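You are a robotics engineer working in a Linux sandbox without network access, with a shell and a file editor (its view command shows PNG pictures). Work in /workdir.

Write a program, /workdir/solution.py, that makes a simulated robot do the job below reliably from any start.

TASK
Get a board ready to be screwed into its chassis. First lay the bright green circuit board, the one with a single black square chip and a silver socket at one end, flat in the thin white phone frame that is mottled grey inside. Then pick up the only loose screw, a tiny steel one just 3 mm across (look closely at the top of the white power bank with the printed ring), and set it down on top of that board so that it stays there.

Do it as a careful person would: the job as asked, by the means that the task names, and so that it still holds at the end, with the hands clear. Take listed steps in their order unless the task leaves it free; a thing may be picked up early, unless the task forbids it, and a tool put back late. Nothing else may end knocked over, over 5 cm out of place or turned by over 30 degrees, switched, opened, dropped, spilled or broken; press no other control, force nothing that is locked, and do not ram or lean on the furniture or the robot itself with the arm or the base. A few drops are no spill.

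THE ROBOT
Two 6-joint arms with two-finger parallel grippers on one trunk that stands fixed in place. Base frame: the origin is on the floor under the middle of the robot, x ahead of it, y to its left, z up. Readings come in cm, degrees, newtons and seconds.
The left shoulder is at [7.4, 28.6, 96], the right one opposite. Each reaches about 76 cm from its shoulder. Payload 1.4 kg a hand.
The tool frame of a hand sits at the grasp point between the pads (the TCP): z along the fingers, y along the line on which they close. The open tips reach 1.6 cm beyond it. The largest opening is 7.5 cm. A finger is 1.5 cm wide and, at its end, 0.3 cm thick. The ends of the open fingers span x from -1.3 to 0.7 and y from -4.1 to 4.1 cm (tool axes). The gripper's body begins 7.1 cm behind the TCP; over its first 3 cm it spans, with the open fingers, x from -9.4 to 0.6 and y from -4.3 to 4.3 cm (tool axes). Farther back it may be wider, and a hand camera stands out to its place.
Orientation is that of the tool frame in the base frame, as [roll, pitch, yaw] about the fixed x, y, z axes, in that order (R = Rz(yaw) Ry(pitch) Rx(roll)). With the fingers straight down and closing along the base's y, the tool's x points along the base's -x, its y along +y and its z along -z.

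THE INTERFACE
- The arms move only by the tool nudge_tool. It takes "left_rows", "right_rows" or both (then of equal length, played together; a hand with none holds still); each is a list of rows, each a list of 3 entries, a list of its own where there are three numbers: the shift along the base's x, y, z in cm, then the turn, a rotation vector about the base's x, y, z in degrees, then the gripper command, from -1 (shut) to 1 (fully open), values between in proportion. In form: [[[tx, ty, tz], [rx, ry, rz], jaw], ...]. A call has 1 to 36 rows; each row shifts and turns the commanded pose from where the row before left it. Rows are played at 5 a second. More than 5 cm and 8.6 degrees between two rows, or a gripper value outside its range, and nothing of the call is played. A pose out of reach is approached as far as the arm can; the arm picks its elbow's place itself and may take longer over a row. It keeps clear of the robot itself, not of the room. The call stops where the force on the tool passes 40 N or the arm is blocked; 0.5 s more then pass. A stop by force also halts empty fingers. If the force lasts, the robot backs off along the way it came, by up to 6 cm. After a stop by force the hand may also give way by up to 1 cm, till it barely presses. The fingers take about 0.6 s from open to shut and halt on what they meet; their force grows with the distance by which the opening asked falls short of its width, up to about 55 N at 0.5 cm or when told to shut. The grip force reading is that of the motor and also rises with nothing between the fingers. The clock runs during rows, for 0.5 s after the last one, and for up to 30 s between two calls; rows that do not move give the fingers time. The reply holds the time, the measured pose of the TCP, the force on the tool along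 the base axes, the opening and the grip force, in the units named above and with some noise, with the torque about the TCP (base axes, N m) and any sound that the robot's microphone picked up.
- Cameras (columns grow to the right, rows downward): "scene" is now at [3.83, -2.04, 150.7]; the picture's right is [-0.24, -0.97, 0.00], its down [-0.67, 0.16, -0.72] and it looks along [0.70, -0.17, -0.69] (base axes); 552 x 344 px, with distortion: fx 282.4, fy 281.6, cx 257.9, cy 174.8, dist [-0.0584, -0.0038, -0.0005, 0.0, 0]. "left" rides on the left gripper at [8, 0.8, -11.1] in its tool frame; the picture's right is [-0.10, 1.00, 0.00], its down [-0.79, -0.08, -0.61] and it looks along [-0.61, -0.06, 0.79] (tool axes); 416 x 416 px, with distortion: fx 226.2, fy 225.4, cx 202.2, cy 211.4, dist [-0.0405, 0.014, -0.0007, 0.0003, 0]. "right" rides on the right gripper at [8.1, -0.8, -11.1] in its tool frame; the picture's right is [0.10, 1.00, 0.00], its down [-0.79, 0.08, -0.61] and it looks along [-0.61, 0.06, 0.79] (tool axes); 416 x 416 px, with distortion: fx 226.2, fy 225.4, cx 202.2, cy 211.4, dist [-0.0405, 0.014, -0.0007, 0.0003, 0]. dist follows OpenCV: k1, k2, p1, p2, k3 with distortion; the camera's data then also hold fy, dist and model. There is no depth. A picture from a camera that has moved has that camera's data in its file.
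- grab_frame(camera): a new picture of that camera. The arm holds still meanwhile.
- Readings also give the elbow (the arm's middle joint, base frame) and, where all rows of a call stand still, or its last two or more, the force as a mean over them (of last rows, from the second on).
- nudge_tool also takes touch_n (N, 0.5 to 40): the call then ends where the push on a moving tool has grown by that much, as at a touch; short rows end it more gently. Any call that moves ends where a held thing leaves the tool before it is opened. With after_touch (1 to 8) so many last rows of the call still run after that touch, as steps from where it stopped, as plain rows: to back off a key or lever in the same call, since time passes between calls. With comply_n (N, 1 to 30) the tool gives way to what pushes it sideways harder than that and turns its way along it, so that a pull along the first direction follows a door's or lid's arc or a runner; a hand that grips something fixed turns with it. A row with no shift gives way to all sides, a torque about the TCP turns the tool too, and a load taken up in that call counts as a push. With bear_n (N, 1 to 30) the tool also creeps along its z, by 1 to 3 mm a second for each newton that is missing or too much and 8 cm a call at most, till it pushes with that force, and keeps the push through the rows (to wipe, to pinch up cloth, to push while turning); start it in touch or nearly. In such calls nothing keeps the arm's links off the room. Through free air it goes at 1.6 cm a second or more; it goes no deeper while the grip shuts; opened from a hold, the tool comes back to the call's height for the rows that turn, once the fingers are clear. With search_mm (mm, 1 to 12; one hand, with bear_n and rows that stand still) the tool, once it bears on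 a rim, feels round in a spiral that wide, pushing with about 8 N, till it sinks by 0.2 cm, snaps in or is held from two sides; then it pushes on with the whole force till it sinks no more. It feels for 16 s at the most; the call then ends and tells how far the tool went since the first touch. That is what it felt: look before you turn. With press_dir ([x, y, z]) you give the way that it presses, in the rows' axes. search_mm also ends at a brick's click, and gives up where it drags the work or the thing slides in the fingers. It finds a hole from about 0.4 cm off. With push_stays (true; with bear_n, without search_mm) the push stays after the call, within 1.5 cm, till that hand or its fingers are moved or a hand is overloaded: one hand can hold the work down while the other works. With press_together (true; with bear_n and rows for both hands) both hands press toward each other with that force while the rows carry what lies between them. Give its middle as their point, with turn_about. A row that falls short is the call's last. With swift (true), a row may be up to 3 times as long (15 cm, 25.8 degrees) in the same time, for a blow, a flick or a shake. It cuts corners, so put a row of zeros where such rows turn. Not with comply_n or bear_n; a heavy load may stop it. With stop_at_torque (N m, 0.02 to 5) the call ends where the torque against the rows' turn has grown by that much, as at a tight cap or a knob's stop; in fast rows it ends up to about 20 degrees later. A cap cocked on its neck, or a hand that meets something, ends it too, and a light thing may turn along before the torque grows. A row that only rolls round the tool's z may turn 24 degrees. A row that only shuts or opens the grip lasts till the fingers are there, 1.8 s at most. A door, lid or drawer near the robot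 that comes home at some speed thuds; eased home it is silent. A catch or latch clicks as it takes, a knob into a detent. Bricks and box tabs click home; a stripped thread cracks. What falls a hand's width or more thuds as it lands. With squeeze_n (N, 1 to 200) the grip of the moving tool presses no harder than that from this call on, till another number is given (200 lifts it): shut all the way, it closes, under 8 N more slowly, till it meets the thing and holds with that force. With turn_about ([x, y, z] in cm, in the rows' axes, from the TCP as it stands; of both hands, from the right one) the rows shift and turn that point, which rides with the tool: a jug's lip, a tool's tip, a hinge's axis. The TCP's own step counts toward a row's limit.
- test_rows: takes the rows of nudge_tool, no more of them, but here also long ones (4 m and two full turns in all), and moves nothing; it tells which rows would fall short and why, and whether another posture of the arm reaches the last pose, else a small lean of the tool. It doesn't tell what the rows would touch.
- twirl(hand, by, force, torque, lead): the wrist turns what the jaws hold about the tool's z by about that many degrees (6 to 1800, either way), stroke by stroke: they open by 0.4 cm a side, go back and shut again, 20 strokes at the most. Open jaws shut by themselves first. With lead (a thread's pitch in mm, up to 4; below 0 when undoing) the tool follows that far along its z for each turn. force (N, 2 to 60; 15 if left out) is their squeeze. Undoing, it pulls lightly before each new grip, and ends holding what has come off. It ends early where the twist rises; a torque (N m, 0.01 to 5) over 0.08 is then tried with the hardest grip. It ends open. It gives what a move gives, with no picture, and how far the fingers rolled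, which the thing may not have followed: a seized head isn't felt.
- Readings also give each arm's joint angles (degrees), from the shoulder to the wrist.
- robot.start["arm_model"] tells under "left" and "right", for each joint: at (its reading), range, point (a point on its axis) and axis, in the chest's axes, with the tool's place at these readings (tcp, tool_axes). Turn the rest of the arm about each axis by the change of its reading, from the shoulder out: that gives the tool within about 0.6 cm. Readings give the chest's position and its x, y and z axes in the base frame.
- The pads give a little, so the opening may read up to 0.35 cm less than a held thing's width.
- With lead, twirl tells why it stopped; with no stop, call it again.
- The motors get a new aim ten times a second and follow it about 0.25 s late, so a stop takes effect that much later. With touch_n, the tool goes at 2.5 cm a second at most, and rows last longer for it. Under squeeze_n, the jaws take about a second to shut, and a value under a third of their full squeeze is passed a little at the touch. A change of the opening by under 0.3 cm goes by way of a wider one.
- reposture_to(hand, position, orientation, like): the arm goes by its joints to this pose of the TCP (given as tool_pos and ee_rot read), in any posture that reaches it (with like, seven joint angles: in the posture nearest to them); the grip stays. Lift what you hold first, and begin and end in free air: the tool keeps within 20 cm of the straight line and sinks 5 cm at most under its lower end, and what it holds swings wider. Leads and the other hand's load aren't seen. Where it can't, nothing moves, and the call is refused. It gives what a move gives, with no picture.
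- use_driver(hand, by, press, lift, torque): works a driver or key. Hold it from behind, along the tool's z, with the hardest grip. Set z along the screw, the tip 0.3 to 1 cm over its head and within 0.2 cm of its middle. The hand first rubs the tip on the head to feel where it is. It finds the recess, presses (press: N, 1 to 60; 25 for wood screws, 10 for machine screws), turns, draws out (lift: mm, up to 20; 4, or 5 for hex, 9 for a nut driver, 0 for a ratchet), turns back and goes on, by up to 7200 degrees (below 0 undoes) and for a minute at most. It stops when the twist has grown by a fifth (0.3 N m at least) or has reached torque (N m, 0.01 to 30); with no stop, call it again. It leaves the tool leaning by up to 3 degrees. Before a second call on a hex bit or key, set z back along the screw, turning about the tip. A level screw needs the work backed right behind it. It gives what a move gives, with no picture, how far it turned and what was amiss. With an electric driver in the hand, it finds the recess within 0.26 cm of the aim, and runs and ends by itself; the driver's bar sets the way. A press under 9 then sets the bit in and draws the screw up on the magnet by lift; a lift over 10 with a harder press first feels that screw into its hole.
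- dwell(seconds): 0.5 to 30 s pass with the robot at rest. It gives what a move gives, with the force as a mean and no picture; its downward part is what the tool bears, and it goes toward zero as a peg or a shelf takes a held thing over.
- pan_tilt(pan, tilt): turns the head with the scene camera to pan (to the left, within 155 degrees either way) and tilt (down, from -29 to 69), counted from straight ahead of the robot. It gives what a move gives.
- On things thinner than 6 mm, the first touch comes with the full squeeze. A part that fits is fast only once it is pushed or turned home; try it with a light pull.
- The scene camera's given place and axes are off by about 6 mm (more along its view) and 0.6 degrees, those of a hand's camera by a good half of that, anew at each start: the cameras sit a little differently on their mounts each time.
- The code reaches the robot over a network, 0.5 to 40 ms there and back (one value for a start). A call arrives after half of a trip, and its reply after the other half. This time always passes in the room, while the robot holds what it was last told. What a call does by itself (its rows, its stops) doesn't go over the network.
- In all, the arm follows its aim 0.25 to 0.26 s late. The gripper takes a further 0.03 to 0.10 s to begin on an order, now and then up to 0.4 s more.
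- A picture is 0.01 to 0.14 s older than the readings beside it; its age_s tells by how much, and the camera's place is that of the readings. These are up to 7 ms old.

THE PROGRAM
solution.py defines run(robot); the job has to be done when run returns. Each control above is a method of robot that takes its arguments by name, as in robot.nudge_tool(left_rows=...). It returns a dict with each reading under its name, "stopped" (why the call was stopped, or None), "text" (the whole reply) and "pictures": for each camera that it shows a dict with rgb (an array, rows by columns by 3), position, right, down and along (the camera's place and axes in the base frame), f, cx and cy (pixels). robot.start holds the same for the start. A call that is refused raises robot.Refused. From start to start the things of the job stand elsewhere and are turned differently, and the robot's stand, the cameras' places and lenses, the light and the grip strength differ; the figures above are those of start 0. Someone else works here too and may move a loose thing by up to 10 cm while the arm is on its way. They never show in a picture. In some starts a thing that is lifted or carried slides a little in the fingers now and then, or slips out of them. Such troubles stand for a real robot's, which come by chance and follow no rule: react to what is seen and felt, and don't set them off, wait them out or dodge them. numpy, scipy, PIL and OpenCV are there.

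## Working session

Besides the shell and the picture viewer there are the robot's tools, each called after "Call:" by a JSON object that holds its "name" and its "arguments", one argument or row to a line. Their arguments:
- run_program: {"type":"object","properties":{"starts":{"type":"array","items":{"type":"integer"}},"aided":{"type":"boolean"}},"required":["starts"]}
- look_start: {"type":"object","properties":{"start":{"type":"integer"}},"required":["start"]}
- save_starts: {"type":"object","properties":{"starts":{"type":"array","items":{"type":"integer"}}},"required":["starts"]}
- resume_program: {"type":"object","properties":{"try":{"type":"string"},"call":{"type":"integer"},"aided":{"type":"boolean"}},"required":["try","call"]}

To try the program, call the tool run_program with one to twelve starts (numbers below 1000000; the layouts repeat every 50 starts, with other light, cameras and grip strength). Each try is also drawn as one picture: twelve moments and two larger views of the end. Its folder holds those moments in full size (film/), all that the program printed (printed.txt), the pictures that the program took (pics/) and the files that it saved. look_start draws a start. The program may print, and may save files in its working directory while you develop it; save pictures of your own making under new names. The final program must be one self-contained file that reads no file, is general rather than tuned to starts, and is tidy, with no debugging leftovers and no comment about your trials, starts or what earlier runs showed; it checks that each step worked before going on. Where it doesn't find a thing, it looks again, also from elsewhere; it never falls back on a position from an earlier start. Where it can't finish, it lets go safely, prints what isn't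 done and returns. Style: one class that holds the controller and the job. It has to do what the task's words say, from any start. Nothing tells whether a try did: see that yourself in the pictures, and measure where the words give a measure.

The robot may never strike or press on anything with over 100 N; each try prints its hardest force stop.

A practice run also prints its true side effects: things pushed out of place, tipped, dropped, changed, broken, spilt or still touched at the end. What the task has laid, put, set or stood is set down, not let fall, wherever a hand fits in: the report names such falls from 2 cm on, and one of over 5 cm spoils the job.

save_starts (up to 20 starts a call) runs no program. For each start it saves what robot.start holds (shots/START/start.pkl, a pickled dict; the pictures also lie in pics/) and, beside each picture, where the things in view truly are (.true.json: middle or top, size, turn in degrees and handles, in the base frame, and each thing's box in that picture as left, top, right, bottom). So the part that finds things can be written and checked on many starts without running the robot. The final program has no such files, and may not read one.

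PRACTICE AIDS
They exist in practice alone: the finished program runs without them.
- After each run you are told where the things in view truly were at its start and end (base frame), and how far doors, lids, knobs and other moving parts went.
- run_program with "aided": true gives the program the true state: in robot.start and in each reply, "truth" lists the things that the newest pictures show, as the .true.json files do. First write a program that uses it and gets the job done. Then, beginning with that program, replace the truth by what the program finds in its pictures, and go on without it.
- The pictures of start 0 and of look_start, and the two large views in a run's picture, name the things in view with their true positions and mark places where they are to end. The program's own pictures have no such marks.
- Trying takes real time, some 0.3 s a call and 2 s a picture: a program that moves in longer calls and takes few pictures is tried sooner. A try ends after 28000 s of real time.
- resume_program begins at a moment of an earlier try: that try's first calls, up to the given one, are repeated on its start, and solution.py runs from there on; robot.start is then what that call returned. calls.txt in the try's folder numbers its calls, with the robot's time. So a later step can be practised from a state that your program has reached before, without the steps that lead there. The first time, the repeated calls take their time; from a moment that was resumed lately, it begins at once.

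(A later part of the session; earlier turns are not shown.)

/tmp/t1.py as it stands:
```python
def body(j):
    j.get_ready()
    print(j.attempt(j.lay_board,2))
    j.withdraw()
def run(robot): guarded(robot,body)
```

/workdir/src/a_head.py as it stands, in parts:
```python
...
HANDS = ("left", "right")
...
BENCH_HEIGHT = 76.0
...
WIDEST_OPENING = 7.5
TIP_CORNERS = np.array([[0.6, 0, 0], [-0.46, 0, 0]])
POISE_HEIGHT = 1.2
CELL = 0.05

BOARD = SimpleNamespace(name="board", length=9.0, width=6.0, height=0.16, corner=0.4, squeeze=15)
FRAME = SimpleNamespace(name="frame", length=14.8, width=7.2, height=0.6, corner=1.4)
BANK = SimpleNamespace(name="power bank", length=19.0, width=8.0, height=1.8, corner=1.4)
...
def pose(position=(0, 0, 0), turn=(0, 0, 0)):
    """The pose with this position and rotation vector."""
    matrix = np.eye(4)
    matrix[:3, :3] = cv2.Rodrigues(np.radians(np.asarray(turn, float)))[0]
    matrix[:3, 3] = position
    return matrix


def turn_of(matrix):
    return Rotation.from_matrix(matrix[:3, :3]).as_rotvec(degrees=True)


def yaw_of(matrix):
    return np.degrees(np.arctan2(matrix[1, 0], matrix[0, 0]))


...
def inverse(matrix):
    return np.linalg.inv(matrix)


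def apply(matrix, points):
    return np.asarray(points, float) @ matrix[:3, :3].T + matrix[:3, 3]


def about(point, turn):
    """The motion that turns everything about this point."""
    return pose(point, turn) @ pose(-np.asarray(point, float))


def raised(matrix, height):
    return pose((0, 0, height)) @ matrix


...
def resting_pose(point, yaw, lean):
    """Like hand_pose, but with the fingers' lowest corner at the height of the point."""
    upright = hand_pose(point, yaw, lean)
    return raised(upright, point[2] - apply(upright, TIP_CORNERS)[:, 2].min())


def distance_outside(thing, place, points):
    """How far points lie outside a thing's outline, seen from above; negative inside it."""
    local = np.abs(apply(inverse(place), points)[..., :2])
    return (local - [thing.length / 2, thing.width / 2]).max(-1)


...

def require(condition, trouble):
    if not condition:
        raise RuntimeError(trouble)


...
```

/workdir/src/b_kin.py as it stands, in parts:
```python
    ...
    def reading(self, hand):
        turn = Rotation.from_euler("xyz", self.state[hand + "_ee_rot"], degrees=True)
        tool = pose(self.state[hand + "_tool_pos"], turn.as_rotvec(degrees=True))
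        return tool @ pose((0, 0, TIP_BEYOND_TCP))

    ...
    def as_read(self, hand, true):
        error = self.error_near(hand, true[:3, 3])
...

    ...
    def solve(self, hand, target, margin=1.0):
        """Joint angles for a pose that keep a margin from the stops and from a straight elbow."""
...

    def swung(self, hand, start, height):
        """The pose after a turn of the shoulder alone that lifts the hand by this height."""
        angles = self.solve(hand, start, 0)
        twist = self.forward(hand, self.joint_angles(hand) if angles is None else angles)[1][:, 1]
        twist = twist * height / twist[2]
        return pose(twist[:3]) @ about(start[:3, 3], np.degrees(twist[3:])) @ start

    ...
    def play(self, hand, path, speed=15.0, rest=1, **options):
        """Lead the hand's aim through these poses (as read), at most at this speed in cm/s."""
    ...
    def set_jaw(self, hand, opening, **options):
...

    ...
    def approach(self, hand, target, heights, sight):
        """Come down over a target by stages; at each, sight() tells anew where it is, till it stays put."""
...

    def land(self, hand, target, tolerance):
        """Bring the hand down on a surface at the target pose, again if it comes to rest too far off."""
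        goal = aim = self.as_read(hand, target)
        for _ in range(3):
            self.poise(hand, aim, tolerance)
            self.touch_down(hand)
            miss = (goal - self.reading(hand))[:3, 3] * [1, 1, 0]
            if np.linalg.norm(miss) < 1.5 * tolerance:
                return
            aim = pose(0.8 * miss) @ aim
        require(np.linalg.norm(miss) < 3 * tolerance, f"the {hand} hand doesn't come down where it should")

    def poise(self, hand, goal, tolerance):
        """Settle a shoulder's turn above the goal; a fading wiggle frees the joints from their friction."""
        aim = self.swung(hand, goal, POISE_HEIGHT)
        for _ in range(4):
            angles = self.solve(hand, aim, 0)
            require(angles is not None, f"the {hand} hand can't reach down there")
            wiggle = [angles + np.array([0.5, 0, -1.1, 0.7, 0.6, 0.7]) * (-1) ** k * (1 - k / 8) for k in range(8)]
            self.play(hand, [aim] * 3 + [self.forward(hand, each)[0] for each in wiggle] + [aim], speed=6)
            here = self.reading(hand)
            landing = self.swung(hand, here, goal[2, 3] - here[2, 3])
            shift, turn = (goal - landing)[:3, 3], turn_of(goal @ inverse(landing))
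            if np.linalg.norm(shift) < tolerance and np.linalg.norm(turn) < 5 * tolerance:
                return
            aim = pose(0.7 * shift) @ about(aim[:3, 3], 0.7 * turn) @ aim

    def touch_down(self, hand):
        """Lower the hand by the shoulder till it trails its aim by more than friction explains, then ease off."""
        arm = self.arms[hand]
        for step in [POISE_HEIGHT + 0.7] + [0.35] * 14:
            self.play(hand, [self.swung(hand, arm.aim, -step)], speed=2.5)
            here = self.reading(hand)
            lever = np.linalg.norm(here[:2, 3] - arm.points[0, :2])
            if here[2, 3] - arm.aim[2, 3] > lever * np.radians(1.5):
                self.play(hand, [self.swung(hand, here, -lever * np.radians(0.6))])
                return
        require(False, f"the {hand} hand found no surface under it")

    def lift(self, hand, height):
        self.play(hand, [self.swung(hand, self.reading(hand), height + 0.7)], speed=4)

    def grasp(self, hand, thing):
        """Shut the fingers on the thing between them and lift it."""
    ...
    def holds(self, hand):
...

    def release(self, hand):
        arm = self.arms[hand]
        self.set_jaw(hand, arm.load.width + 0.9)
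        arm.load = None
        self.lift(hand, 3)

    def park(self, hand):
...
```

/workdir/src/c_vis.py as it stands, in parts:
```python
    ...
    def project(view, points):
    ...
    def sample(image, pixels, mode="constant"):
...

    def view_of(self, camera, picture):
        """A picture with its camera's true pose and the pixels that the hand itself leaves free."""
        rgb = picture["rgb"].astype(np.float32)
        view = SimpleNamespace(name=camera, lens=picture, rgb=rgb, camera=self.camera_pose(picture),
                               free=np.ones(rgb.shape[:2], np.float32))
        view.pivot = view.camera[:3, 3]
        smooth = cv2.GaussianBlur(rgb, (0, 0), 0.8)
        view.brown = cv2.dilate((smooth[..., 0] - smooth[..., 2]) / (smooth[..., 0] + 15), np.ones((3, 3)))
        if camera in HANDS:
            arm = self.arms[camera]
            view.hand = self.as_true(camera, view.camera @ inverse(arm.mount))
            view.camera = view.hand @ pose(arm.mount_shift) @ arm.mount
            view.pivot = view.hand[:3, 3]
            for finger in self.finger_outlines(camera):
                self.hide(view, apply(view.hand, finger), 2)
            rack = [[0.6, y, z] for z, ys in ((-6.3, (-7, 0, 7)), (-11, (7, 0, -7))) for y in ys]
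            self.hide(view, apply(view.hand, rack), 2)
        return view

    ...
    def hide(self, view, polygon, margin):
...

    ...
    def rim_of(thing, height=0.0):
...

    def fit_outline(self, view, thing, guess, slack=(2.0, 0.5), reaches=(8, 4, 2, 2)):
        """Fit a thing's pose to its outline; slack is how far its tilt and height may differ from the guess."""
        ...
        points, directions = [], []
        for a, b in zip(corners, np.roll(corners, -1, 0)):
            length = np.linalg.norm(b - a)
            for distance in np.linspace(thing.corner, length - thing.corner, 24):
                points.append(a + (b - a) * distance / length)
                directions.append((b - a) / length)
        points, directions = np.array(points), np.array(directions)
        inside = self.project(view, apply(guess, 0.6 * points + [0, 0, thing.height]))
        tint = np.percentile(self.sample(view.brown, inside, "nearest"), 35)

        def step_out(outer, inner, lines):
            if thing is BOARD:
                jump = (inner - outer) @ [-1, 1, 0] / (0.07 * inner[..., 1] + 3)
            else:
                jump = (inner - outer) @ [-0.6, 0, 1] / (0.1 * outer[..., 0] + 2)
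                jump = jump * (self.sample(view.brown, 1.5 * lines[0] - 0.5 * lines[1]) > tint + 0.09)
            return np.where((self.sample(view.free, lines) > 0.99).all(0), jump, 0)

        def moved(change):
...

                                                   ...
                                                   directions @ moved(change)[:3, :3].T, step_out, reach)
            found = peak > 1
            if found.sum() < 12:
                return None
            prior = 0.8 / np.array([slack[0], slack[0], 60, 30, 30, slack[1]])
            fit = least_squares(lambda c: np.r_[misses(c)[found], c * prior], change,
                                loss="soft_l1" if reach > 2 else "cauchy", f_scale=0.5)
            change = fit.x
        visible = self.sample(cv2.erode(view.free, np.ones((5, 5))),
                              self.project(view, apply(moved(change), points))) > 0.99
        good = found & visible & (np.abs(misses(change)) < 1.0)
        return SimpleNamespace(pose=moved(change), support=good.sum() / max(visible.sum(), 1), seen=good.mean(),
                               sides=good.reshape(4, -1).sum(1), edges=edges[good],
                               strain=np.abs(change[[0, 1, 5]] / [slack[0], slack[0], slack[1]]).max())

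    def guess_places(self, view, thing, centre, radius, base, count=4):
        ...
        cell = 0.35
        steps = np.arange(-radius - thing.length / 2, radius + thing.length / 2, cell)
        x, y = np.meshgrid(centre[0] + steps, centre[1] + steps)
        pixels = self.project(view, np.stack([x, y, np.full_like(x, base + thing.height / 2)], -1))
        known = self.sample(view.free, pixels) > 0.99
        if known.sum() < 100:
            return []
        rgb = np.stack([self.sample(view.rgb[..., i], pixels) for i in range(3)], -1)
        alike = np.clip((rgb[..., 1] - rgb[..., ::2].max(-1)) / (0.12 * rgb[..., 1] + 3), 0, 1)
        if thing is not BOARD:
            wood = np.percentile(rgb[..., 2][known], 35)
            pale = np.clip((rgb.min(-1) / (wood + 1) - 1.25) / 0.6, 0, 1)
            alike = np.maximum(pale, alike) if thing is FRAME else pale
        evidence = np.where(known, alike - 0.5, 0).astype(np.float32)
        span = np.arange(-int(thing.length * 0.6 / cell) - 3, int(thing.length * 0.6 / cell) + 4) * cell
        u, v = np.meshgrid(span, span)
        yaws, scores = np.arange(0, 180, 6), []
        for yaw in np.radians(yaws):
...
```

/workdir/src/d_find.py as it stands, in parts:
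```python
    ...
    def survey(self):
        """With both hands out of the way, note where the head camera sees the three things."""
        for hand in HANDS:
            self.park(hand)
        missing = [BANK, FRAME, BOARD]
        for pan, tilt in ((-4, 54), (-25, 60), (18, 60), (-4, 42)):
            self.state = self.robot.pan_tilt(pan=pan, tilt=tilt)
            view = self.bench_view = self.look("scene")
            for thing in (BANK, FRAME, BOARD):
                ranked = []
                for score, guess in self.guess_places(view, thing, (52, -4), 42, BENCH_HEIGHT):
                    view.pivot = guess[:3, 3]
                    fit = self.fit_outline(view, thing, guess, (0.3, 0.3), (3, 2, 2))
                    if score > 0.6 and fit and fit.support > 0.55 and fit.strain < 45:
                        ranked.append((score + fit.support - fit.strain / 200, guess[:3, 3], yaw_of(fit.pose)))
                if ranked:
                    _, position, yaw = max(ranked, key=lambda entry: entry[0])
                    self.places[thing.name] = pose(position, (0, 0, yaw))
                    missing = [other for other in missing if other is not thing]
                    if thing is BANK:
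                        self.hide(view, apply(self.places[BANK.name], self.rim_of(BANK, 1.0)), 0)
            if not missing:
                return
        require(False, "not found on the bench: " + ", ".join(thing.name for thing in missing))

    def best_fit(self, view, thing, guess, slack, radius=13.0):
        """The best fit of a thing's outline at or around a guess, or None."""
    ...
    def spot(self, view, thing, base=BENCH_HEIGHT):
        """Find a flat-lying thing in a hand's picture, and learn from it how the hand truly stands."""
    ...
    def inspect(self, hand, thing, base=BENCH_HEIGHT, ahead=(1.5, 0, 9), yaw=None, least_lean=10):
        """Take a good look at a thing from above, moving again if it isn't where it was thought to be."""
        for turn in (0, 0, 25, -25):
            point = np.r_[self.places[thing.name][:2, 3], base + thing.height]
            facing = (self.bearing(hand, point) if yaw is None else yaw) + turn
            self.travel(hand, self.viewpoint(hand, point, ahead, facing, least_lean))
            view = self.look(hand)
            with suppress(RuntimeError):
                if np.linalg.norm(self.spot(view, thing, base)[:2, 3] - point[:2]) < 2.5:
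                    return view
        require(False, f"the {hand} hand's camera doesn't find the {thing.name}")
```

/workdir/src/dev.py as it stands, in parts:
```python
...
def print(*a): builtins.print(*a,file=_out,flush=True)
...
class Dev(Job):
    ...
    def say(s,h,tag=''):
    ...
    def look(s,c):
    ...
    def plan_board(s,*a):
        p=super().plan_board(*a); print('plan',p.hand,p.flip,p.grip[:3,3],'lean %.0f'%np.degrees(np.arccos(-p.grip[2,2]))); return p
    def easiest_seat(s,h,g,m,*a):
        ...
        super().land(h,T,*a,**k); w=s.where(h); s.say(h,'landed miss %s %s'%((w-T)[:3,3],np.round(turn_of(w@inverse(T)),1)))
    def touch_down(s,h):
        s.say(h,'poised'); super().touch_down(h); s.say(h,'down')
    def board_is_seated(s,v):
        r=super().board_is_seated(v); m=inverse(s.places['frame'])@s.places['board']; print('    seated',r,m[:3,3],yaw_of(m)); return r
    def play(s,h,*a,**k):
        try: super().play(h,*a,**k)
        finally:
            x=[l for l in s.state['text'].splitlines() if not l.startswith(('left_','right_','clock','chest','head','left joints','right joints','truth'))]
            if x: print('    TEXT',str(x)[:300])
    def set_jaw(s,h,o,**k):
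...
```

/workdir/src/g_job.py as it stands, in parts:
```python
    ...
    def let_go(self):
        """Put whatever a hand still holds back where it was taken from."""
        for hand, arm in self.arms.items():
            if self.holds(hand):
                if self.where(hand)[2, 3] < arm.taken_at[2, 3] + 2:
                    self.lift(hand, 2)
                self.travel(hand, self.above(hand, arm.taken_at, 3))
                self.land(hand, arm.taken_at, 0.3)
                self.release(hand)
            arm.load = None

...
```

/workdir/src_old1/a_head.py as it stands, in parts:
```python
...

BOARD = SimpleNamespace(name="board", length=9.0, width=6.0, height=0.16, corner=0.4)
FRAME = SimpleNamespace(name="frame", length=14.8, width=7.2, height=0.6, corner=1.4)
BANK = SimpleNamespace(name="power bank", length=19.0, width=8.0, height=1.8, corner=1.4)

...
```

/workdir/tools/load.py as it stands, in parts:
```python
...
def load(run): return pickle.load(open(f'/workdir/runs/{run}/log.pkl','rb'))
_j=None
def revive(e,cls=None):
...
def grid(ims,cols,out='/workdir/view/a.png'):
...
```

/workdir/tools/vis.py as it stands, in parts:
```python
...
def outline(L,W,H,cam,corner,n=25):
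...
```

```bash
cd /workdir && python3 - <<'E'
import re
p='src/a_head.py'; s=open(p).read()
s=s.replace('''BOARD = SimpleNamespace(name="board", length=9.0, width=6.0, height=0.16, corner=0.4, squeeze=15)''','''BOARD = SimpleNamespace(name="board", length=9.0, width=6.0, height=0.16, corner=0.4)
SOCKET = SimpleNamespace(foot=(3.8, 0, 0.16), length=1.35, width=1.0)
CHIP = (-2.6, 0, 0.25)''')
open(p,'w').write(s)

p='src/b_kin.py'; s=open(p).read()
a=s.index('    def land('); b=s.index('    def poise(')
s=s[:a]+'''    def land(self, hand, target, tolerance, depth):
        """Bring the hand down on a surface at the target pose, again if it comes to rest too far off."""
        goal = aim = self.as_read(hand, target)
        for _ in range(3):
            self.poise(hand, aim, tolerance)
            self.touch_down(hand, goal[2, 3] - depth)
            miss = (goal - self.reading(hand))[:3, 3] * [1, 1, 0]
            if np.linalg.norm(miss) < 2 * tolerance:
                return
            aim = pose(0.8 * miss) @ aim
        require(np.linalg.norm(miss) < 4 * tolerance, f"the {hand} hand doesn't come down where it should")

'''+s[b:]
a=s.index('    def touch_down('); b=s.index('    def lift(')
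s=s[:a]+'''    def touch_down(self, hand, floor):
        """Lower the hand by the shoulder till it reads this height or trails its aim more than friction explains."""
        arm = self.arms[hand]
        step = POISE_HEIGHT
        for _ in range(20):
            self.play(hand, [self.swung(hand, arm.aim, -step)], speed=2.5)
            here = self.reading(hand)
            lever = np.linalg.norm(here[:2, 3] - arm.points[0, :2])
            if here[2, 3] < floor:
                return
            if here[2, 3] - arm.aim[2, 3] > lever * np.radians(1.5):
                self.play(hand, [self.swung(hand, here, -lever * np.radians(0.6))])
                return
            step = np.clip(here[2, 3] - floor, 0.15, 0.25)
        require(False, f"the {hand} hand found no surface under it")

'''+s[b:]
s=s.replace('''        self.set_jaw(hand, arm.load.width + 0.9)''','''        self.set_jaw(hand, min(arm.load.width + 1.4, WIDEST_OPENING))''')
open(p,'w').write(s)

p='src/g_job.py'; s=open(p).read()
s=s.replace("self.land(hand, arm.taken_at, 0.3)","self.land(hand, arm.taken_at, 0.3, 0)")
open(p,'w').write(s)
E
cat > src/e_board.py <<'E'

    # ------------------------------------------------------------------ the board

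    def socket_ahead(self, view, board):
        """The board's pose, turned so that its x axis points from the black chip to the socket."""
        patch = np.array(CHIP) + list(itertools.product(np.linspace(-0.5, 0.5, 5), np.linspace(-0.5, 0.5, 5), [0]))
        ends = [board, board @ pose(turn=(0, 0, 180))]
        return min(ends, key=lambda end: np.median(self.sample(view.rgb[..., 1], self.project(view, apply(end, patch)))))

    def board_grips(self):
        """The hand's poses in the board's axes: on the socket from any side or, less gladly, on the long edges."""
        board = self.places[BOARD.name]
        for lean, yaw in itertools.product(range(6, 43, 6), (0, 90, 180, 270)):
            yield SimpleNamespace(name=BOARD.name, squeeze=15, pose=resting_pose(SOCKET.foot, yaw, lean),
                                  width=SOCKET.length if yaw % 180 else SOCKET.width, cost=0.3 * lean)
            edges = pose(turn=(0, 0, yaw)) @ resting_pose((-2.8, 0, 0), 0, lean)
            tips = apply(board @ edges, [[0, -3.9, 0], [0, 3.9, 0]])
            crowded = any(distance_outside(other, self.places[other.name], tips).min() < 0.9 for other in (FRAME, BANK))
            if yaw % 180 == 0:
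                yield SimpleNamespace(name=BOARD.name, squeeze=15, pose=edges, width=BOARD.width,
                                      cost=0.3 * lean + 8 + 25 * crowded)

    def seat(self, flip, along, roll):
        """The board's pose in the frame; with roll, it stands on one long edge there, ready to be laid down."""
        flat = self.places[FRAME.name] @ pose((0, 0, FRAME.height), (0, 0, flip)) @ pose((along, 0, 0))
        return flat @ about((0, -np.sign(roll) * BOARD.width / 2, 0), (roll, 0, 0))

    def strain(self, hand, target, margin):
        """How awkward a pose is: more so with a stretched elbow, infinitely when out of reach."""
        angles = self.solve(hand, self.as_read(hand, target), margin)
        if angles is None or -target[2, 2] < np.cos(np.radians(STEEPEST_LEAN)):
            return np.inf
        return 0.5 * max(0, 50 - angles[2])

    def easiest_seat(self, hand, grip, margin, worst=np.inf):
        """The cost and the terms of the flattest, most central seat that the hand reaches with this grip."""
        options = sorted((abs(roll) + 3 * abs(along), flip, along, roll)
                         for flip in (0, 180) for along in (0, -1.2, 1.2) for roll in range(-24, 25, 4))
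        best = None
        for cost, *terms in options:
            if cost < worst:
                cost += self.strain(hand, self.seat(*terms) @ grip, margin)
                if cost < worst:
                    worst, best = cost, terms
        return worst, best

    def plan_board(self, hands):
        """Choose the hand and the grip that both pick the board up and lay it in the frame."""
        best, plan = 60, None
        for grip, hand in itertools.product(sorted(self.board_grips(), key=lambda grip: grip.cost), hands):
            if grip.cost < best:
                cost = grip.cost + self.strain(hand, self.places[BOARD.name] @ grip.pose, 4)
                rest, terms = self.easiest_seat(hand, grip.pose, 5, best - cost)
                if terms:
                    best, plan = cost + rest, (hand, grip)
        require(plan, "no grip both picks the board up and reaches the frame")
        return plan

    def pick_board(self, hand, grip):
        """Close in on the board step by step, see that the fingers straddle the right spot, and lift it."""
        base = self.places[BOARD.name][2, 3]
        self.set_jaw(hand, min(grip.width + 2.2, WIDEST_OPENING))
        target = self.approach(hand, self.places[BOARD.name] @ grip.pose, (7, 3),
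                               lambda: self.spot(self.look(hand), BOARD, base) @ grip.pose)
        self.land(hand, target, 0.2, 0.5)
        view = self.look(hand)
        fit = self.best_fit(view, BOARD, self.places[BOARD.name], (1.5, 0.5), 0)
        require(fit, "the board isn't to be made out between the fingers")
        miss = (inverse(fit.pose @ grip.pose) @ view.hand)[:3, 3]
        require(np.abs(miss[:2]).max() < 0.7, "the fingers don't straddle the board")
        self.grasp(hand, grip)

    def held_board(self, view, grip):
        """The hand's pose in the held board's axes, as seen; the board is then hidden in the view."""
        fit = self.best_fit(view, BOARD, view.hand @ inverse(grip), (6.0, 0.4), 0)
        require(self.holds(view.name), "the board is no longer in the hand")
        require(fit, "the board isn't to be made out in the hand")
        self.hide(view, apply(fit.pose, self.rim_of(BOARD)), 3)
        return inverse(fit.pose) @ view.hand

    def place_board(self, hand, grip):
        """Carry the board over the frame, line the two up by sight, set it down and let go."""
        def target():
            terms = self.easiest_seat(hand, grip, 3)[1]
            require(terms, "the frame is out of reach with this grip")
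            self.places[BOARD.name] = self.seat(*terms[:2], 0)
            return self.seat(*terms) @ grip

        def sight():
            nonlocal grip
            view = self.look(hand)
            grip = self.held_board(view, grip)
            self.spot(view, FRAME)
            return target()

        self.land(hand, self.approach(hand, target(), (3, 2), sight), 0.15, -0.1)
        self.release(hand)

    def board_is_seated(self, view):
        """Whether the view shows the board lying flat on the frame's floor, within its outline."""
        last = self.places[BOARD.name]
        fit = self.best_fit(view, BOARD, raised(last, BENCH_HEIGHT + FRAME.height - last[2, 3]), (0.3, 0.02))
        if fit is None:
            return False
        corners = apply(fit.pose, self.rim_of(BOARD) * 0.97)
        overhang = distance_outside(FRAME, self.places[FRAME.name], corners).max()
        self.places[BOARD.name] = pose(fit.pose[:3, 3], (0, 0, yaw_of(fit.pose)))
        return overhang < 0.05

    def lay_board(self):
        self.survey()
        hand = self.plan_board(HANDS)[0]
        self.inspect(hand, FRAME)
        grip = self.plan_board([hand])[1]
        self.pick_board(hand, grip)
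        self.place_board(hand, grip.pose)
        self.set_jaw(hand, WIDEST_OPENING)
        require(self.board_is_seated(self.inspect(hand, FRAME)), "the board doesn't lie flat within the frame")

E
sed -i 's/^POISE_HEIGHT = 1.2/POISE_HEIGHT = 1.2\nSTEEPEST_LEAN = 47/' src/a_head.py
python3 - <<'E'
p='/workdir/src/d_find.py'; s=open(p).read()
s=s.replace('''                    missing = [other for other in missing if other is not thing]
''','''                    missing = [other for other in missing if other is not thing]
                    if thing is BOARD:
                        self.places[BOARD.name] = self.socket_ahead(view, self.places[BOARD.name])
''')
open(p,'w').write(s)
E
grep -n "seated" runs/017_start0/out.txt runs/017_start10/out.txt; tail -12 runs/017_start0/out.txt | cut -c1-250
```

```text
runs/017_start0/out.txt:41:    seated False [ 0.28 -0.05  0.6 ] 0.41820672745901877
runs/017_start10/out.txt:39:    seated False [ 0.16 -0.46  0.6 ] 1.0338991101395436
    down r true [ 67.09 -16.2   79.64] lag [0.6  0.16 1.51] [ 0.3 -1.7  0.2] F [9.7, 1.6, -1.0] op 5.92 11.4  93.6
    landed miss [ 0.12 -0.13  2.68] [ 0.4 -2.9  0.3] r true [ 67.09 -16.2   79.64] lag [0.6  0.16 1.51] [ 0.3 -1.7  0.2] F [9.7, 1.6, -1.0] op 5.92 11.4  93.6
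    jaw 6.9 r true [ 67.07 -16.05  79.62] lag [0.59 0.32 1.49] [ 0.5 -1.6  0.4] F [0.58, 0.11, -0.51] op 6.91 0.0  94.7
    jaw 7.5 r true [ 68.6  -15.64  84.22] lag [0.59 0.26 0.9 ] [ 0.5 -1.4  0.5] F [8.77, 1.23, -0.18] op 7.5 0.0  98.3
  look#9 right t=100 board[68.6, -14.5, 76.9]/-132.0/0
    spot frame [ 68.57 -14.24  76.  ] 47.3 err [-0.11  2.37  0.   -0.86] q [14.7 57.8 47.  37.4 91.  -1.2]
    seated False [ 0.28 -0.05  0.6 ] 0.41820672745901877
lay_board: the board doesn't lie flat within the frame
  look#10 scene t=109 board[68.6, -14.5, 76.9]/-132.0/0
survey {'power bank': (array([53.35,  9.95, 76.  ]), 91), 'frame': (array([ 68.75, -15.25,  76.  ]), 48), 'board': (array([ 69.55, -14.8 ,  76.  ]), 48)}
lay_board: no grip both picks the board up and reaches the frame
False
```

```bash
cd /workdir && cat > /tmp/s.py <<'E'
exec(open('/workdir/tools/load.py').read())
ims=[]
for run,k in (('017_start0',9),('017_start10',-2),('017_start19',-2)):
    L=load(run); 
    e=[e for e in L if e['cam']!='scene'][-1] if k<0 else L[k]
    j,v=revive(e); j.spot(v,FRAME)
    last=j.places['board']; g=raised(last,76.6-last[2,3])
    for slack in ((0.3,0.02),(1.5,0.3),(5,0.5)):
        for reaches in ((5,3,2,2),(24,14,8,5,3,2)):
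            f=j.fit_outline(v,BOARD,g,slack,reaches)
            if f: 
                m=inverse(j.places['frame'])@f.pose
                print(run,slack,reaches,m[:3,3],turn_of(m),'sup %.2f seen %.2f strain %.1f'%(f.support,f.seen,f.strain),f.sides)
    im=cv2.resize(v.rgb,None,fx=1.5,fy=1.5)
    for p in f.edges: cv2.circle(im,tuple(int(x) for x in (p+.5)*1.5),1,(255,0,0),-1)
    ims.append(im)
grid(ims,3)
E
python3 /tmp/s.py
```

```text
017_start0 (0.3, 0.02) (5, 3, 2, 2) [ 0.65 -0.08  0.45] [ 0.53 -0.58  1.27] sup 0.96 seen 0.96 strain 8.0 [24 20 24 24]
017_start0 (0.3, 0.02) (24, 14, 8, 5, 3, 2) [ 0.65 -0.08  0.45] [ 0.53 -0.59  1.27] sup 0.96 seen 0.96 strain 8.0 [24 20 24 24]
017_start0 (1.5, 0.3) (5, 3, 2, 2) [ 0.66 -0.09  0.44] [ 0.48 -0.65  1.28] sup 0.96 seen 0.96 strain 0.6 [24 20 24 24]
017_start0 (1.5, 0.3) (24, 14, 8, 5, 3, 2) [ 0.66 -0.09  0.44] [ 0.48 -0.65  1.28] sup 0.96 seen 0.96 strain 0.6 [24 20 24 24]
017_start0 (5, 0.5) (5, 3, 2, 2) [ 0.67 -0.09  0.43] [ 0.47 -0.69  1.29] sup 0.96 seen 0.96 strain 0.4 [24 20 24 24]
017_start0 (5, 0.5) (24, 14, 8, 5, 3, 2) [ 0.67 -0.09  0.43] [ 0.47 -0.68  1.29] sup 0.96 seen 0.96 strain 0.4 [24 20 24 24]
017_start10 (0.3, 0.02) (5, 3, 2, 2) [ 0.33 -0.26  0.49] [1.54 0.28 2.02] sup 0.93 seen 0.93 strain 5.2 [24 18 24 23]
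017_start10 (0.3, 0.02) (24, 14, 8, 5, 3, 2) [ 0.32 -0.26  0.49] [1.52 0.28 2.01] sup 0.92 seen 0.92 strain 5.1 [24 18 24 22]
017_start10 (1.5, 0.3) (5, 3, 2, 2) [ 0.56 -0.57  0.22] [ 0.59 -0.87  2.86] sup 0.96 seen 0.96 strain 1.3 [24 20 24 24]
017_start10 (1.5, 0.3) (24, 14, 8, 5, 3, 2) [ 0.56 -0.57  0.22] [ 0.59 -0.88  2.87] sup 0.96 seen 0.96 strain 1.3 [24 20 24 24]
017_start10 (5, 0.5) (5, 3, 2, 2) [ 0.56 -0.58  0.21] [ 0.6  -0.9   2.89] sup 0.96 seen 0.96 strain 0.8 [24 20 24 24]
017_start10 (5, 0.5) (24, 14, 8, 5, 3, 2) [ 0.56 -0.58  0.21] [ 0.6  -0.91  2.9 ] sup 0.96 seen 0.96 strain 0.8 [24 20 24 24]
017_start19 (0.3, 0.02) (5, 3, 2, 2) [0.15 0.04 0.47] [ -0.32  -0.77 179.59] sup 0.95 seen 0.95 strain 5.2 [24 24 24 19]
017_start19 (0.3, 0.02) (24, 14, 8, 5, 3, 2) [0.15 0.04 0.47] [ -0.33  -0.75 179.6 ] sup 0.95 seen 0.95 strain 5.3 [24 24 24 19]
017_start19 (1.5, 0.3) (5, 3, 2, 2) [0.15 0.02 0.45] [ -0.8   -0.69 179.78] sup 0.95 seen 0.95 strain 0.5 [24 24 24 19]
017_start19 (1.5, 0.3) (24, 14, 8, 5, 3, 2) [0.15 0.02 0.45] [ -0.81  -0.69 179.78] sup 0.95 seen 0.95 strain 0.5 [24 24 24 19]
017_start19 (5, 0.5) (5, 3, 2, 2) [0.15 0.01 0.44] [ -0.89  -0.7  179.81] sup 0.95 seen 0.95 strain 0.3 [24 24 24 19]
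017_start19 (5, 0.5) (24, 14, 8, 5, 3, 2) [0.15 0.01 0.44] [ -0.88  -0.69 179.81] sup 0.95 seen 0.95 strain 0.3 [24 24 24 19]
```

View /workdir/view/a.png

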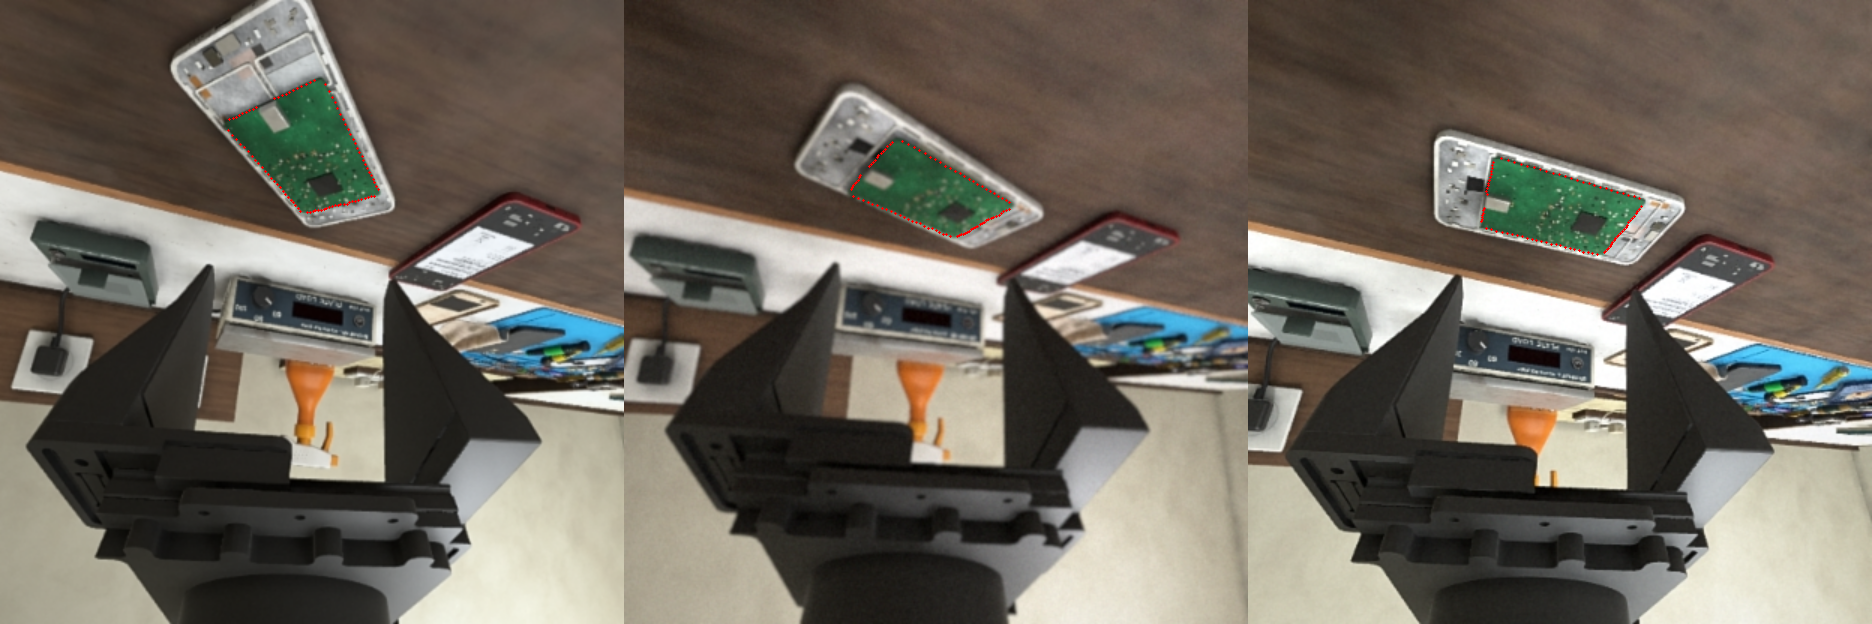

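```bash
cd /workdir && python3 - <<'E'
p='/workdir/src/c_vis.py'; s=open(p).read()
s=s.replace('''                jump = (inner - outer) @ [-1, 1, 0] / (0.07 * inner[..., 1] + 3)
''','''                jump = (inner - outer) @ [-1, 1, 0] / (0.07 * green + 3)
''').replace('''(0.1 * outer[..., 0] + 2)''','''(0.1 * np.percentile(outer[..., 0], 20, axis=1, keepdims=True) + 2)''')
s=s.replace('''        tint = np.percentile(''','''        green = np.median(self.sample(view.rgb[..., 1], inside, "nearest"))
        tint = np.percentile(''')
open(p,'w').write(s)
E
sed -i 's/for slack in ((0.3,0.02),(1.5,0.3),(5,0.5))/for slack in ((5,0.5),)/; s/for reaches in ((5,3,2,2),(24,14,8,5,3,2))/for reaches in ((5,3,2,2),)/' /tmp/s.py; python3 /tmp/s.py
cat > /tmp/s2.py <<'E'
exec(open('/workdir/tools/load.py').read())
for run in ('017_start0','017_start10','017_start19','017_start13','016_start7','020_start2','020_start10','019_start24'):
  for k,e in enumerate(load(run)):
    if e['cam']=='scene' or 'charging board' not in e['truth'] or 'white phone frame' not in e['truth']: continue
    if e['arms'][e['cam']]['load'] is not None: continue
    j,v=revive(e)
    try: j.spot(v,FRAME)
    except RuntimeError: continue
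    b,f=e['truth']['charging board'],e['truth']['white phone frame']
    P=lambda t: pose(np.array(t['centre'])-[0,0,.3],(0,0,t['yaw']))
    F=j.places['frame']; F=F@pose(turn=(0,0,180*round((f['yaw']-yaw_of(F))/180)))
    g=F@inverse(P(f))@P(b)
    r=j.best_fit(v,BOARD,g,(5,.5),0)
    if r: print(run,k,'rel',(inverse(P(f))@P(b))[:3,3],'err',(r.pose-g)[:3,3],turn_of(r.pose@inverse(g)),'seen %.2f'%r.seen)
E
python3 /tmp/s2.py
```

```text
017_start0 (5, 0.5) (5, 3, 2, 2) [ 0.6  -0.03  0.53] [ 0.1  -0.37  1.12] sup 0.95 seen 0.95 strain 0.2 [24 19 24 24]
017_start10 (5, 0.5) (5, 3, 2, 2) [ 0.47 -0.45  0.34] [ 0.36 -0.58  2.58] sup 0.95 seen 0.95 strain 0.5 [24 19 24 24]
017_start19 (5, 0.5) (5, 3, 2, 2) [0.15 0.03 0.49] [ -0.79  -0.41 179.73] sup 0.94 seen 0.94 strain 0.2 [24 24 24 18]
017_start0 2 rel [-21.27  12.98   0.  ] err [-0.72 -1.17 -0.35] [ 0.52 -0.54  2.02] seen 0.96
017_start0 3 rel [-22.71   8.08   0.  ] err [-1.19 -2.11 -0.37] [ 0.84 -0.76  3.82] seen 0.91
017_start0 9 rel [0.64 0.05 0.6 ] err [ 0.03 -0.08 -0.07] [ 0.34 -0.17  0.12] seen 0.95
017_start10 2 rel [ 16.66 -23.03   0.  ] err [-0.83  0.45 -0.47] [-0.39 -0.58 -1.05] seen 0.96
017_start10 9 rel [-0.47  0.17  0.6 ] err [ 0.27 -0.07 -0.26] [0.65 0.2  1.57] seen 0.95
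017_start19 10 rel [-0.11 -0.09  0.6 ] err [ 0.06  0.05 -0.11] [0.49 0.29 0.73] seen 0.94
017_start13 2 rel [-23.91  16.67   0.  ] err [-0.09  0.44 -0.5 ] [-5.08  7.01 -2.26] seen 0.62
016_start7 2 rel [-16.56   7.46   0.  ] err [-0.07 -0.37 -0.15] [ 0.44  0.45 -0.09] seen 0.97
016_start7 3 rel [-16.56   7.46   0.  ] err [ 0.05 -0.77 -0.13] [0.79 0.71 0.9 ] seen 0.96
016_start7 4 rel [-16.56   7.46   0.  ] err [-0.46 -0.39  0.04] [-0.24  0.41 -0.87] seen 0.98
016_start7 8 rel [-0.07 -0.41  0.6 ] err [ 0.24  0.13 -0.21] [ 0.4  -0.14  0.06] seen 0.93
020_start2 1 rel [ 1.73 18.79  0.  ] err [-0.05 -0.09 -1.15] [ 2.09 -0.78  0.22] seen 0.96
020_start2 2 rel [ 1.73 18.79  0.  ] err [-0.06 -0.16 -1.02] [ 1.46 -0.67  0.24] seen 0.99
020_start2 4 rel [-4.09 19.96  0.  ] err [-0.74 -1.21  0.14] [ 0.02 -0.43 -0.52] seen 0.92
020_start2 12 rel [-3.98 19.8   0.  ] err [-0.58 -1.    0.05] [0.62 0.11 0.26] seen 0.97
020_start2 17 rel [-4.95 18.75  2.2 ] err [-1.86 -2.92  0.07] [ 0.78 -3.55 -1.11] seen 0.65
020_start2 18 rel [-2.53 17.39  2.  ] err [ 0.14 -0.96  0.06] [ -8.45  16.72 -20.26] seen 0.55
```

```bash
cd /workdir && cat > /tmp/s2.py <<'E'
exec(open('/workdir/tools/load.py').read())
for run,k in (('017_start0',9),('017_start10',9),('017_start19',10),('016_start7',8)):
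  e=load(run)[k]; out=[]
  for gam in (1,1.5,2.2):
    j,v=revive(e); v.rgb=128*(v.rgb/128)**gam
    j.spot(v,FRAME)
    b,f=e['truth']['charging board'],e['truth']['white phone frame']
    P=lambda t: pose(np.array(t['centre'])-[0,0,.3],(0,0,t['yaw']))
    F=j.places['frame']; F=F@pose(turn=(0,0,180*round((f['yaw']-yaw_of(F))/180)))
    g=F@inverse(P(f))@P(b)
    r=j.best_fit(v,BOARD,g,(5,.5),0)
    print(run,k,gam,'F',F[:3,3],'cam',v.camera[:3,3]-F[:3,3],'B-cam',r.pose[:3,3]-v.camera[:3,3],'err',(r.pose-g)[:3,3],turn_of(r.pose@inverse(g)),'seen %.2f'%r.seen)
E
python3 /tmp/s2.py
```

```text
017_start0 9 1 F [ 68.66 -14.29  76.  ] cam [-15.84  -4.46  15.76] B-cam [ 16.27   4.88 -15.23] err [ 0.03 -0.08 -0.07] [ 0.34 -0.17  0.12] seen 0.95
017_start0 9 1.5 F [ 68.73 -14.34  76.  ] cam [-15.91  -4.38  15.83] B-cam [ 16.16   4.76 -15.08] err [-0.15 -0.12  0.15] [-0.44 -0.13 -0.25] seen 0.96
017_start0 9 2.2 F [ 68.81 -14.4   76.  ] cam [-16.    -4.29  15.92] B-cam [ 16.01   4.63 -14.88] err [-0.38 -0.16  0.44] [-0.94  0.05 -0.34] seen 0.90
017_start10 9 1 F [69.41 -7.94 76.  ] cam [-17.26  -7.06  13.35] B-cam [ 17.82   7.4  -13.01] err [ 0.27 -0.07 -0.26] [0.65 0.2  1.57] seen 0.95
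017_start10 9 1.5 F [70.04 -8.09 76.  ] cam [-18.05  -6.8   13.1 ] B-cam [ 18.14   7.14 -12.53] err [-0.19 -0.08 -0.02] [-0.47 -1.65  0.39] seen 0.95
017_start10 9 2.2 F [70.14 -8.08 76.  ] cam [-18.17  -6.8   13.14] B-cam [ 18.09   7.1  -12.41] err [-0.36 -0.11  0.12] [-0.47 -1.71  0.39] seen 0.95
017_start19 10 1 F [ 63.42 -12.02  76.  ] cam [-15.93  -5.76  15.27] B-cam [ 15.89   5.91 -14.77] err [ 0.06  0.05 -0.11] [0.49 0.29 0.73] seen 0.94
017_start19 10 1.5 F [ 64.09 -12.    76.  ] cam [-16.95  -5.79  14.46] B-cam [ 16.53   5.91 -13.82] err [-0.32  0.01  0.04] [ 0.26 -2.98  0.19] seen 0.95
017_start19 10 2.2 F [ 64.12 -12.    76.  ] cam [-16.99  -5.79  14.46] B-cam [ 16.35   5.86 -13.57] err [-0.54 -0.03  0.28] [-0.59 -2.94 -0.64] seen 0.95
016_start7 8 1 F [67.69 -8.71 76.  ] cam [-17.22  -7.    12.58] B-cam [ 17.86   7.03 -12.19] err [ 0.24  0.13 -0.21] [ 0.4  -0.14  0.06] seen 0.93
016_start7 8 1.5 F [68.45 -8.79 76.  ] cam [-18.2   -6.87  11.95] B-cam [ 18.34   6.89 -11.4 ] err [-0.26  0.13 -0.05] [-0.02 -2.42 -0.28] seen 0.93
016_start7 8 2.2 F [68.54 -8.77 76.  ] cam [-18.28  -6.9   12.03] B-cam [ 18.24   6.87 -11.36] err [-0.44  0.08  0.07] [ 0.15 -1.82  0.  ] seen 0.94
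```

```bash
cd /workdir && python3 - <<'E'
p='/workdir/src/c_vis.py'; s=open(p).read()
s=s.replace('''        view.brown = cv2.dilate(''','''        view.green = np.clip((smooth[..., 1] - smooth[..., ::2].max(-1)) / (0.12 * smooth[..., 1] + 3), 0, 1)
        view.brown = cv2.dilate(''')
s=s.replace('''        visible = self.sample(cv2.erode(view.free, np.ones((5, 5))),
                              self.project(view, apply(moved(change), points))) > 0.99
''','''        pixels = self.project(view, apply(moved(change), points))
        visible = self.sample(cv2.erode(view.free, np.ones((5, 5))), pixels) > 0.99
        if thing is not BOARD:
            visible &= self.sample(view.green, pixels) < 0.9
''')
s=s.replace('''        alike = np.clip((rgb[..., 1] - rgb[..., ::2].max(-1)) / (0.12 * rgb[..., 1] + 3), 0, 1)
''','''        alike = self.sample(view.green, pixels)
''')
open(p,'w').write(s)

p='/workdir/src/d_find.py'; s=open(p).read()
s=s.replace('''        missing = [BANK, FRAME, BOARD]
''','''        self.places.pop(BOARD.name, None)
''').replace('''                    missing = [other for other in missing if other is not thing]
''','').replace('''            if not missing:
                return
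        require(False, "not found on the bench: " + ", ".join(thing.name for thing in missing))''','''            missing = [thing.name for thing in (BANK, FRAME, BOARD) if thing.name not in self.places]
            if not missing:
                return
        require(False, "not found on the bench: " + ", ".join(missing))''')
s=s.replace('''        for turn in (0, 0, 25, -25):
''','''        self.park(other_hand(hand))
        for turn in (0, 0, 25, -25):
''')
open(p,'w').write(s)

p='/workdir/src/a_head.py'; s=open(p).read()
s=s.replace('''def require(''','''def other_hand(hand):
    return HANDS[1 - HANDS.index(hand)]


def require(''')
open(p,'w').write(s)

p='/workdir/src/b_kin.py'; s=open(p).read()
s=s.replace('''    def swung(''','''    def nearer_hand(self, point):
        return min(HANDS, key=lambda hand: np.linalg.norm(point - self.arms[hand].points[0]))

    def swung(''')
open(p,'w').write(s)

p='/workdir/src/e_board.py'; s=open(p).read()
a=s.index('    def pick_board('); b=s.index('    def held_board(')
s=s[:a]+'''    def sight_board(self, view):
        """The loose board's pose; where it touches the frame, it need not lie level."""
        board = self.places[BOARD.name]
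        points = list(itertools.product(np.linspace(-4.5, 4.5, 7), np.linspace(-3, 3, 5), [0]))
        if distance_outside(FRAME, self.places[FRAME.name], apply(board, points)).min() > 0.8:
            return self.socket_ahead(view, self.spot(view, BOARD))
        with suppress(RuntimeError):
            self.spot(view, FRAME)
        fit = self.best_fit(view, BOARD, board, (6.0, 0.5))
        require(fit, f"the {view.name} hand's camera doesn't find the board at the frame")
        self.places[BOARD.name] = fit.pose
        return fit.pose

    def pick_board(self, hand, grip):
        """Close in on the board step by step, see that the fingers straddle the right spot, and lift it."""
        self.set_jaw(hand, min(grip.width + 2.2, WIDEST_OPENING))
        target = self.approach(hand, self.places[BOARD.name] @ grip.pose, (7, 3),
                               lambda: self.sight_board(self.look(hand)) @ grip.pose)
        self.land(hand, target, 0.2, 0.5)
        view = self.look(hand)
        fit = self.best_fit(view, BOARD, self.places[BOARD.name], (3.0, 0.5), 0)
        require(fit, "the board isn't to be made out between the fingers")
        miss = (inverse(fit.pose @ grip.pose) @ view.hand)[:3, 3]
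        require(np.abs(miss[:2]).max() < 0.7, "the fingers don't straddle the board")
        self.grasp(hand, grip)

'''+s[b:]
s=s.replace("return self.socket_ahead(view, self.spot(view, BOARD))","return self.spot(view, BOARD)")
a=s.index('    def board_is_seated(')
s=s[:a]+'''    def board_is_seated(self):
        """Whether the board lies flat on the frame's floor and within its outline."""
        centre = self.places[BOARD.name][:3, 3]
        if distance_outside(FRAME, self.places[FRAME.name], centre) > 0.5:
            return False
        view = self.inspect(self.nearer_hand(centre), FRAME)
        board, eye = self.sight_board(view), view.camera[:3, 3]
        ray = board[:3, 3] - eye
        board[:3, 3] = eye + ray * (BENCH_HEIGHT + FRAME.height - eye[2]) / ray[2]
        overhang = distance_outside(FRAME, self.places[FRAME.name], apply(board, self.rim_of(BOARD))).max()
        return overhang < 0.15 and board[2, 2] > np.cos(np.radians(4))

    def lay_board(self):
        self.survey()
        if not self.board_is_seated():
            hand = self.plan_board(HANDS)[0]
            self.inspect(hand, FRAME)
            grip = self.plan_board([hand])[1]
            self.pick_board(hand, grip)
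            self.place_board(hand, grip.pose)
            require(self.board_is_seated(), "the board doesn't lie flat within the frame")

'''
open(p,'w').write(s)

p='/workdir/src/dev.py'; s=open(p).read()
s=s.replace('''p=super().plan_board(*a); print('plan',p.hand,p.flip,p.grip[:3,3],'lean %.0f'%np.degrees(np.arccos(-p.grip[2,2]))); return p''','''t=time.process_time(); p=super().plan_board(*a); g=p[1].pose; print('plan',p[0],'w',p[1].width,g[:3,3],'face %.0f lean %.0f'%(np.degrees(np.arctan2(-g[0,1],g[1,1])),np.degrees(np.arccos(-g[2,2]))),'%.1fs'%(time.process_time()-t)); return p''')
s=s.replace('''    def touch_down(s,h):
        s.say(h,'poised'); super().touch_down(h); s.say(h,'down')''','''    def touch_down(s,h,floor):
        s.say(h,'poised'); s.trace=[]; 
        try: super().touch_down(h,floor)
        finally: print('    trace z-floor/aim-floor',' '.join('%.2f/%.2f'%(z-floor,a-floor) for z,a in s.trace)); s.trace=None
        s.say(h,'down')
    trace=None''')
s=s.replace('''    def board_is_seated(s,v):
        r=super().board_is_seated(v);''','''    def board_is_seated(s):
        r=super().board_is_seated();''')
s=s.replace('''        finally:
            x=[''','''        finally:
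            if s.trace is not None: s.trace.append((s.reading(h)[2,3],s.arms[h].aim[2,3]))
            x=[''')
open(p,'w').write(s)
E
sed -i 's/lay_board,2/lay_board,5/' /tmp/t1.py; ./build.sh src/dev.py /tmp/t1.py
```

```text
(no output)
```

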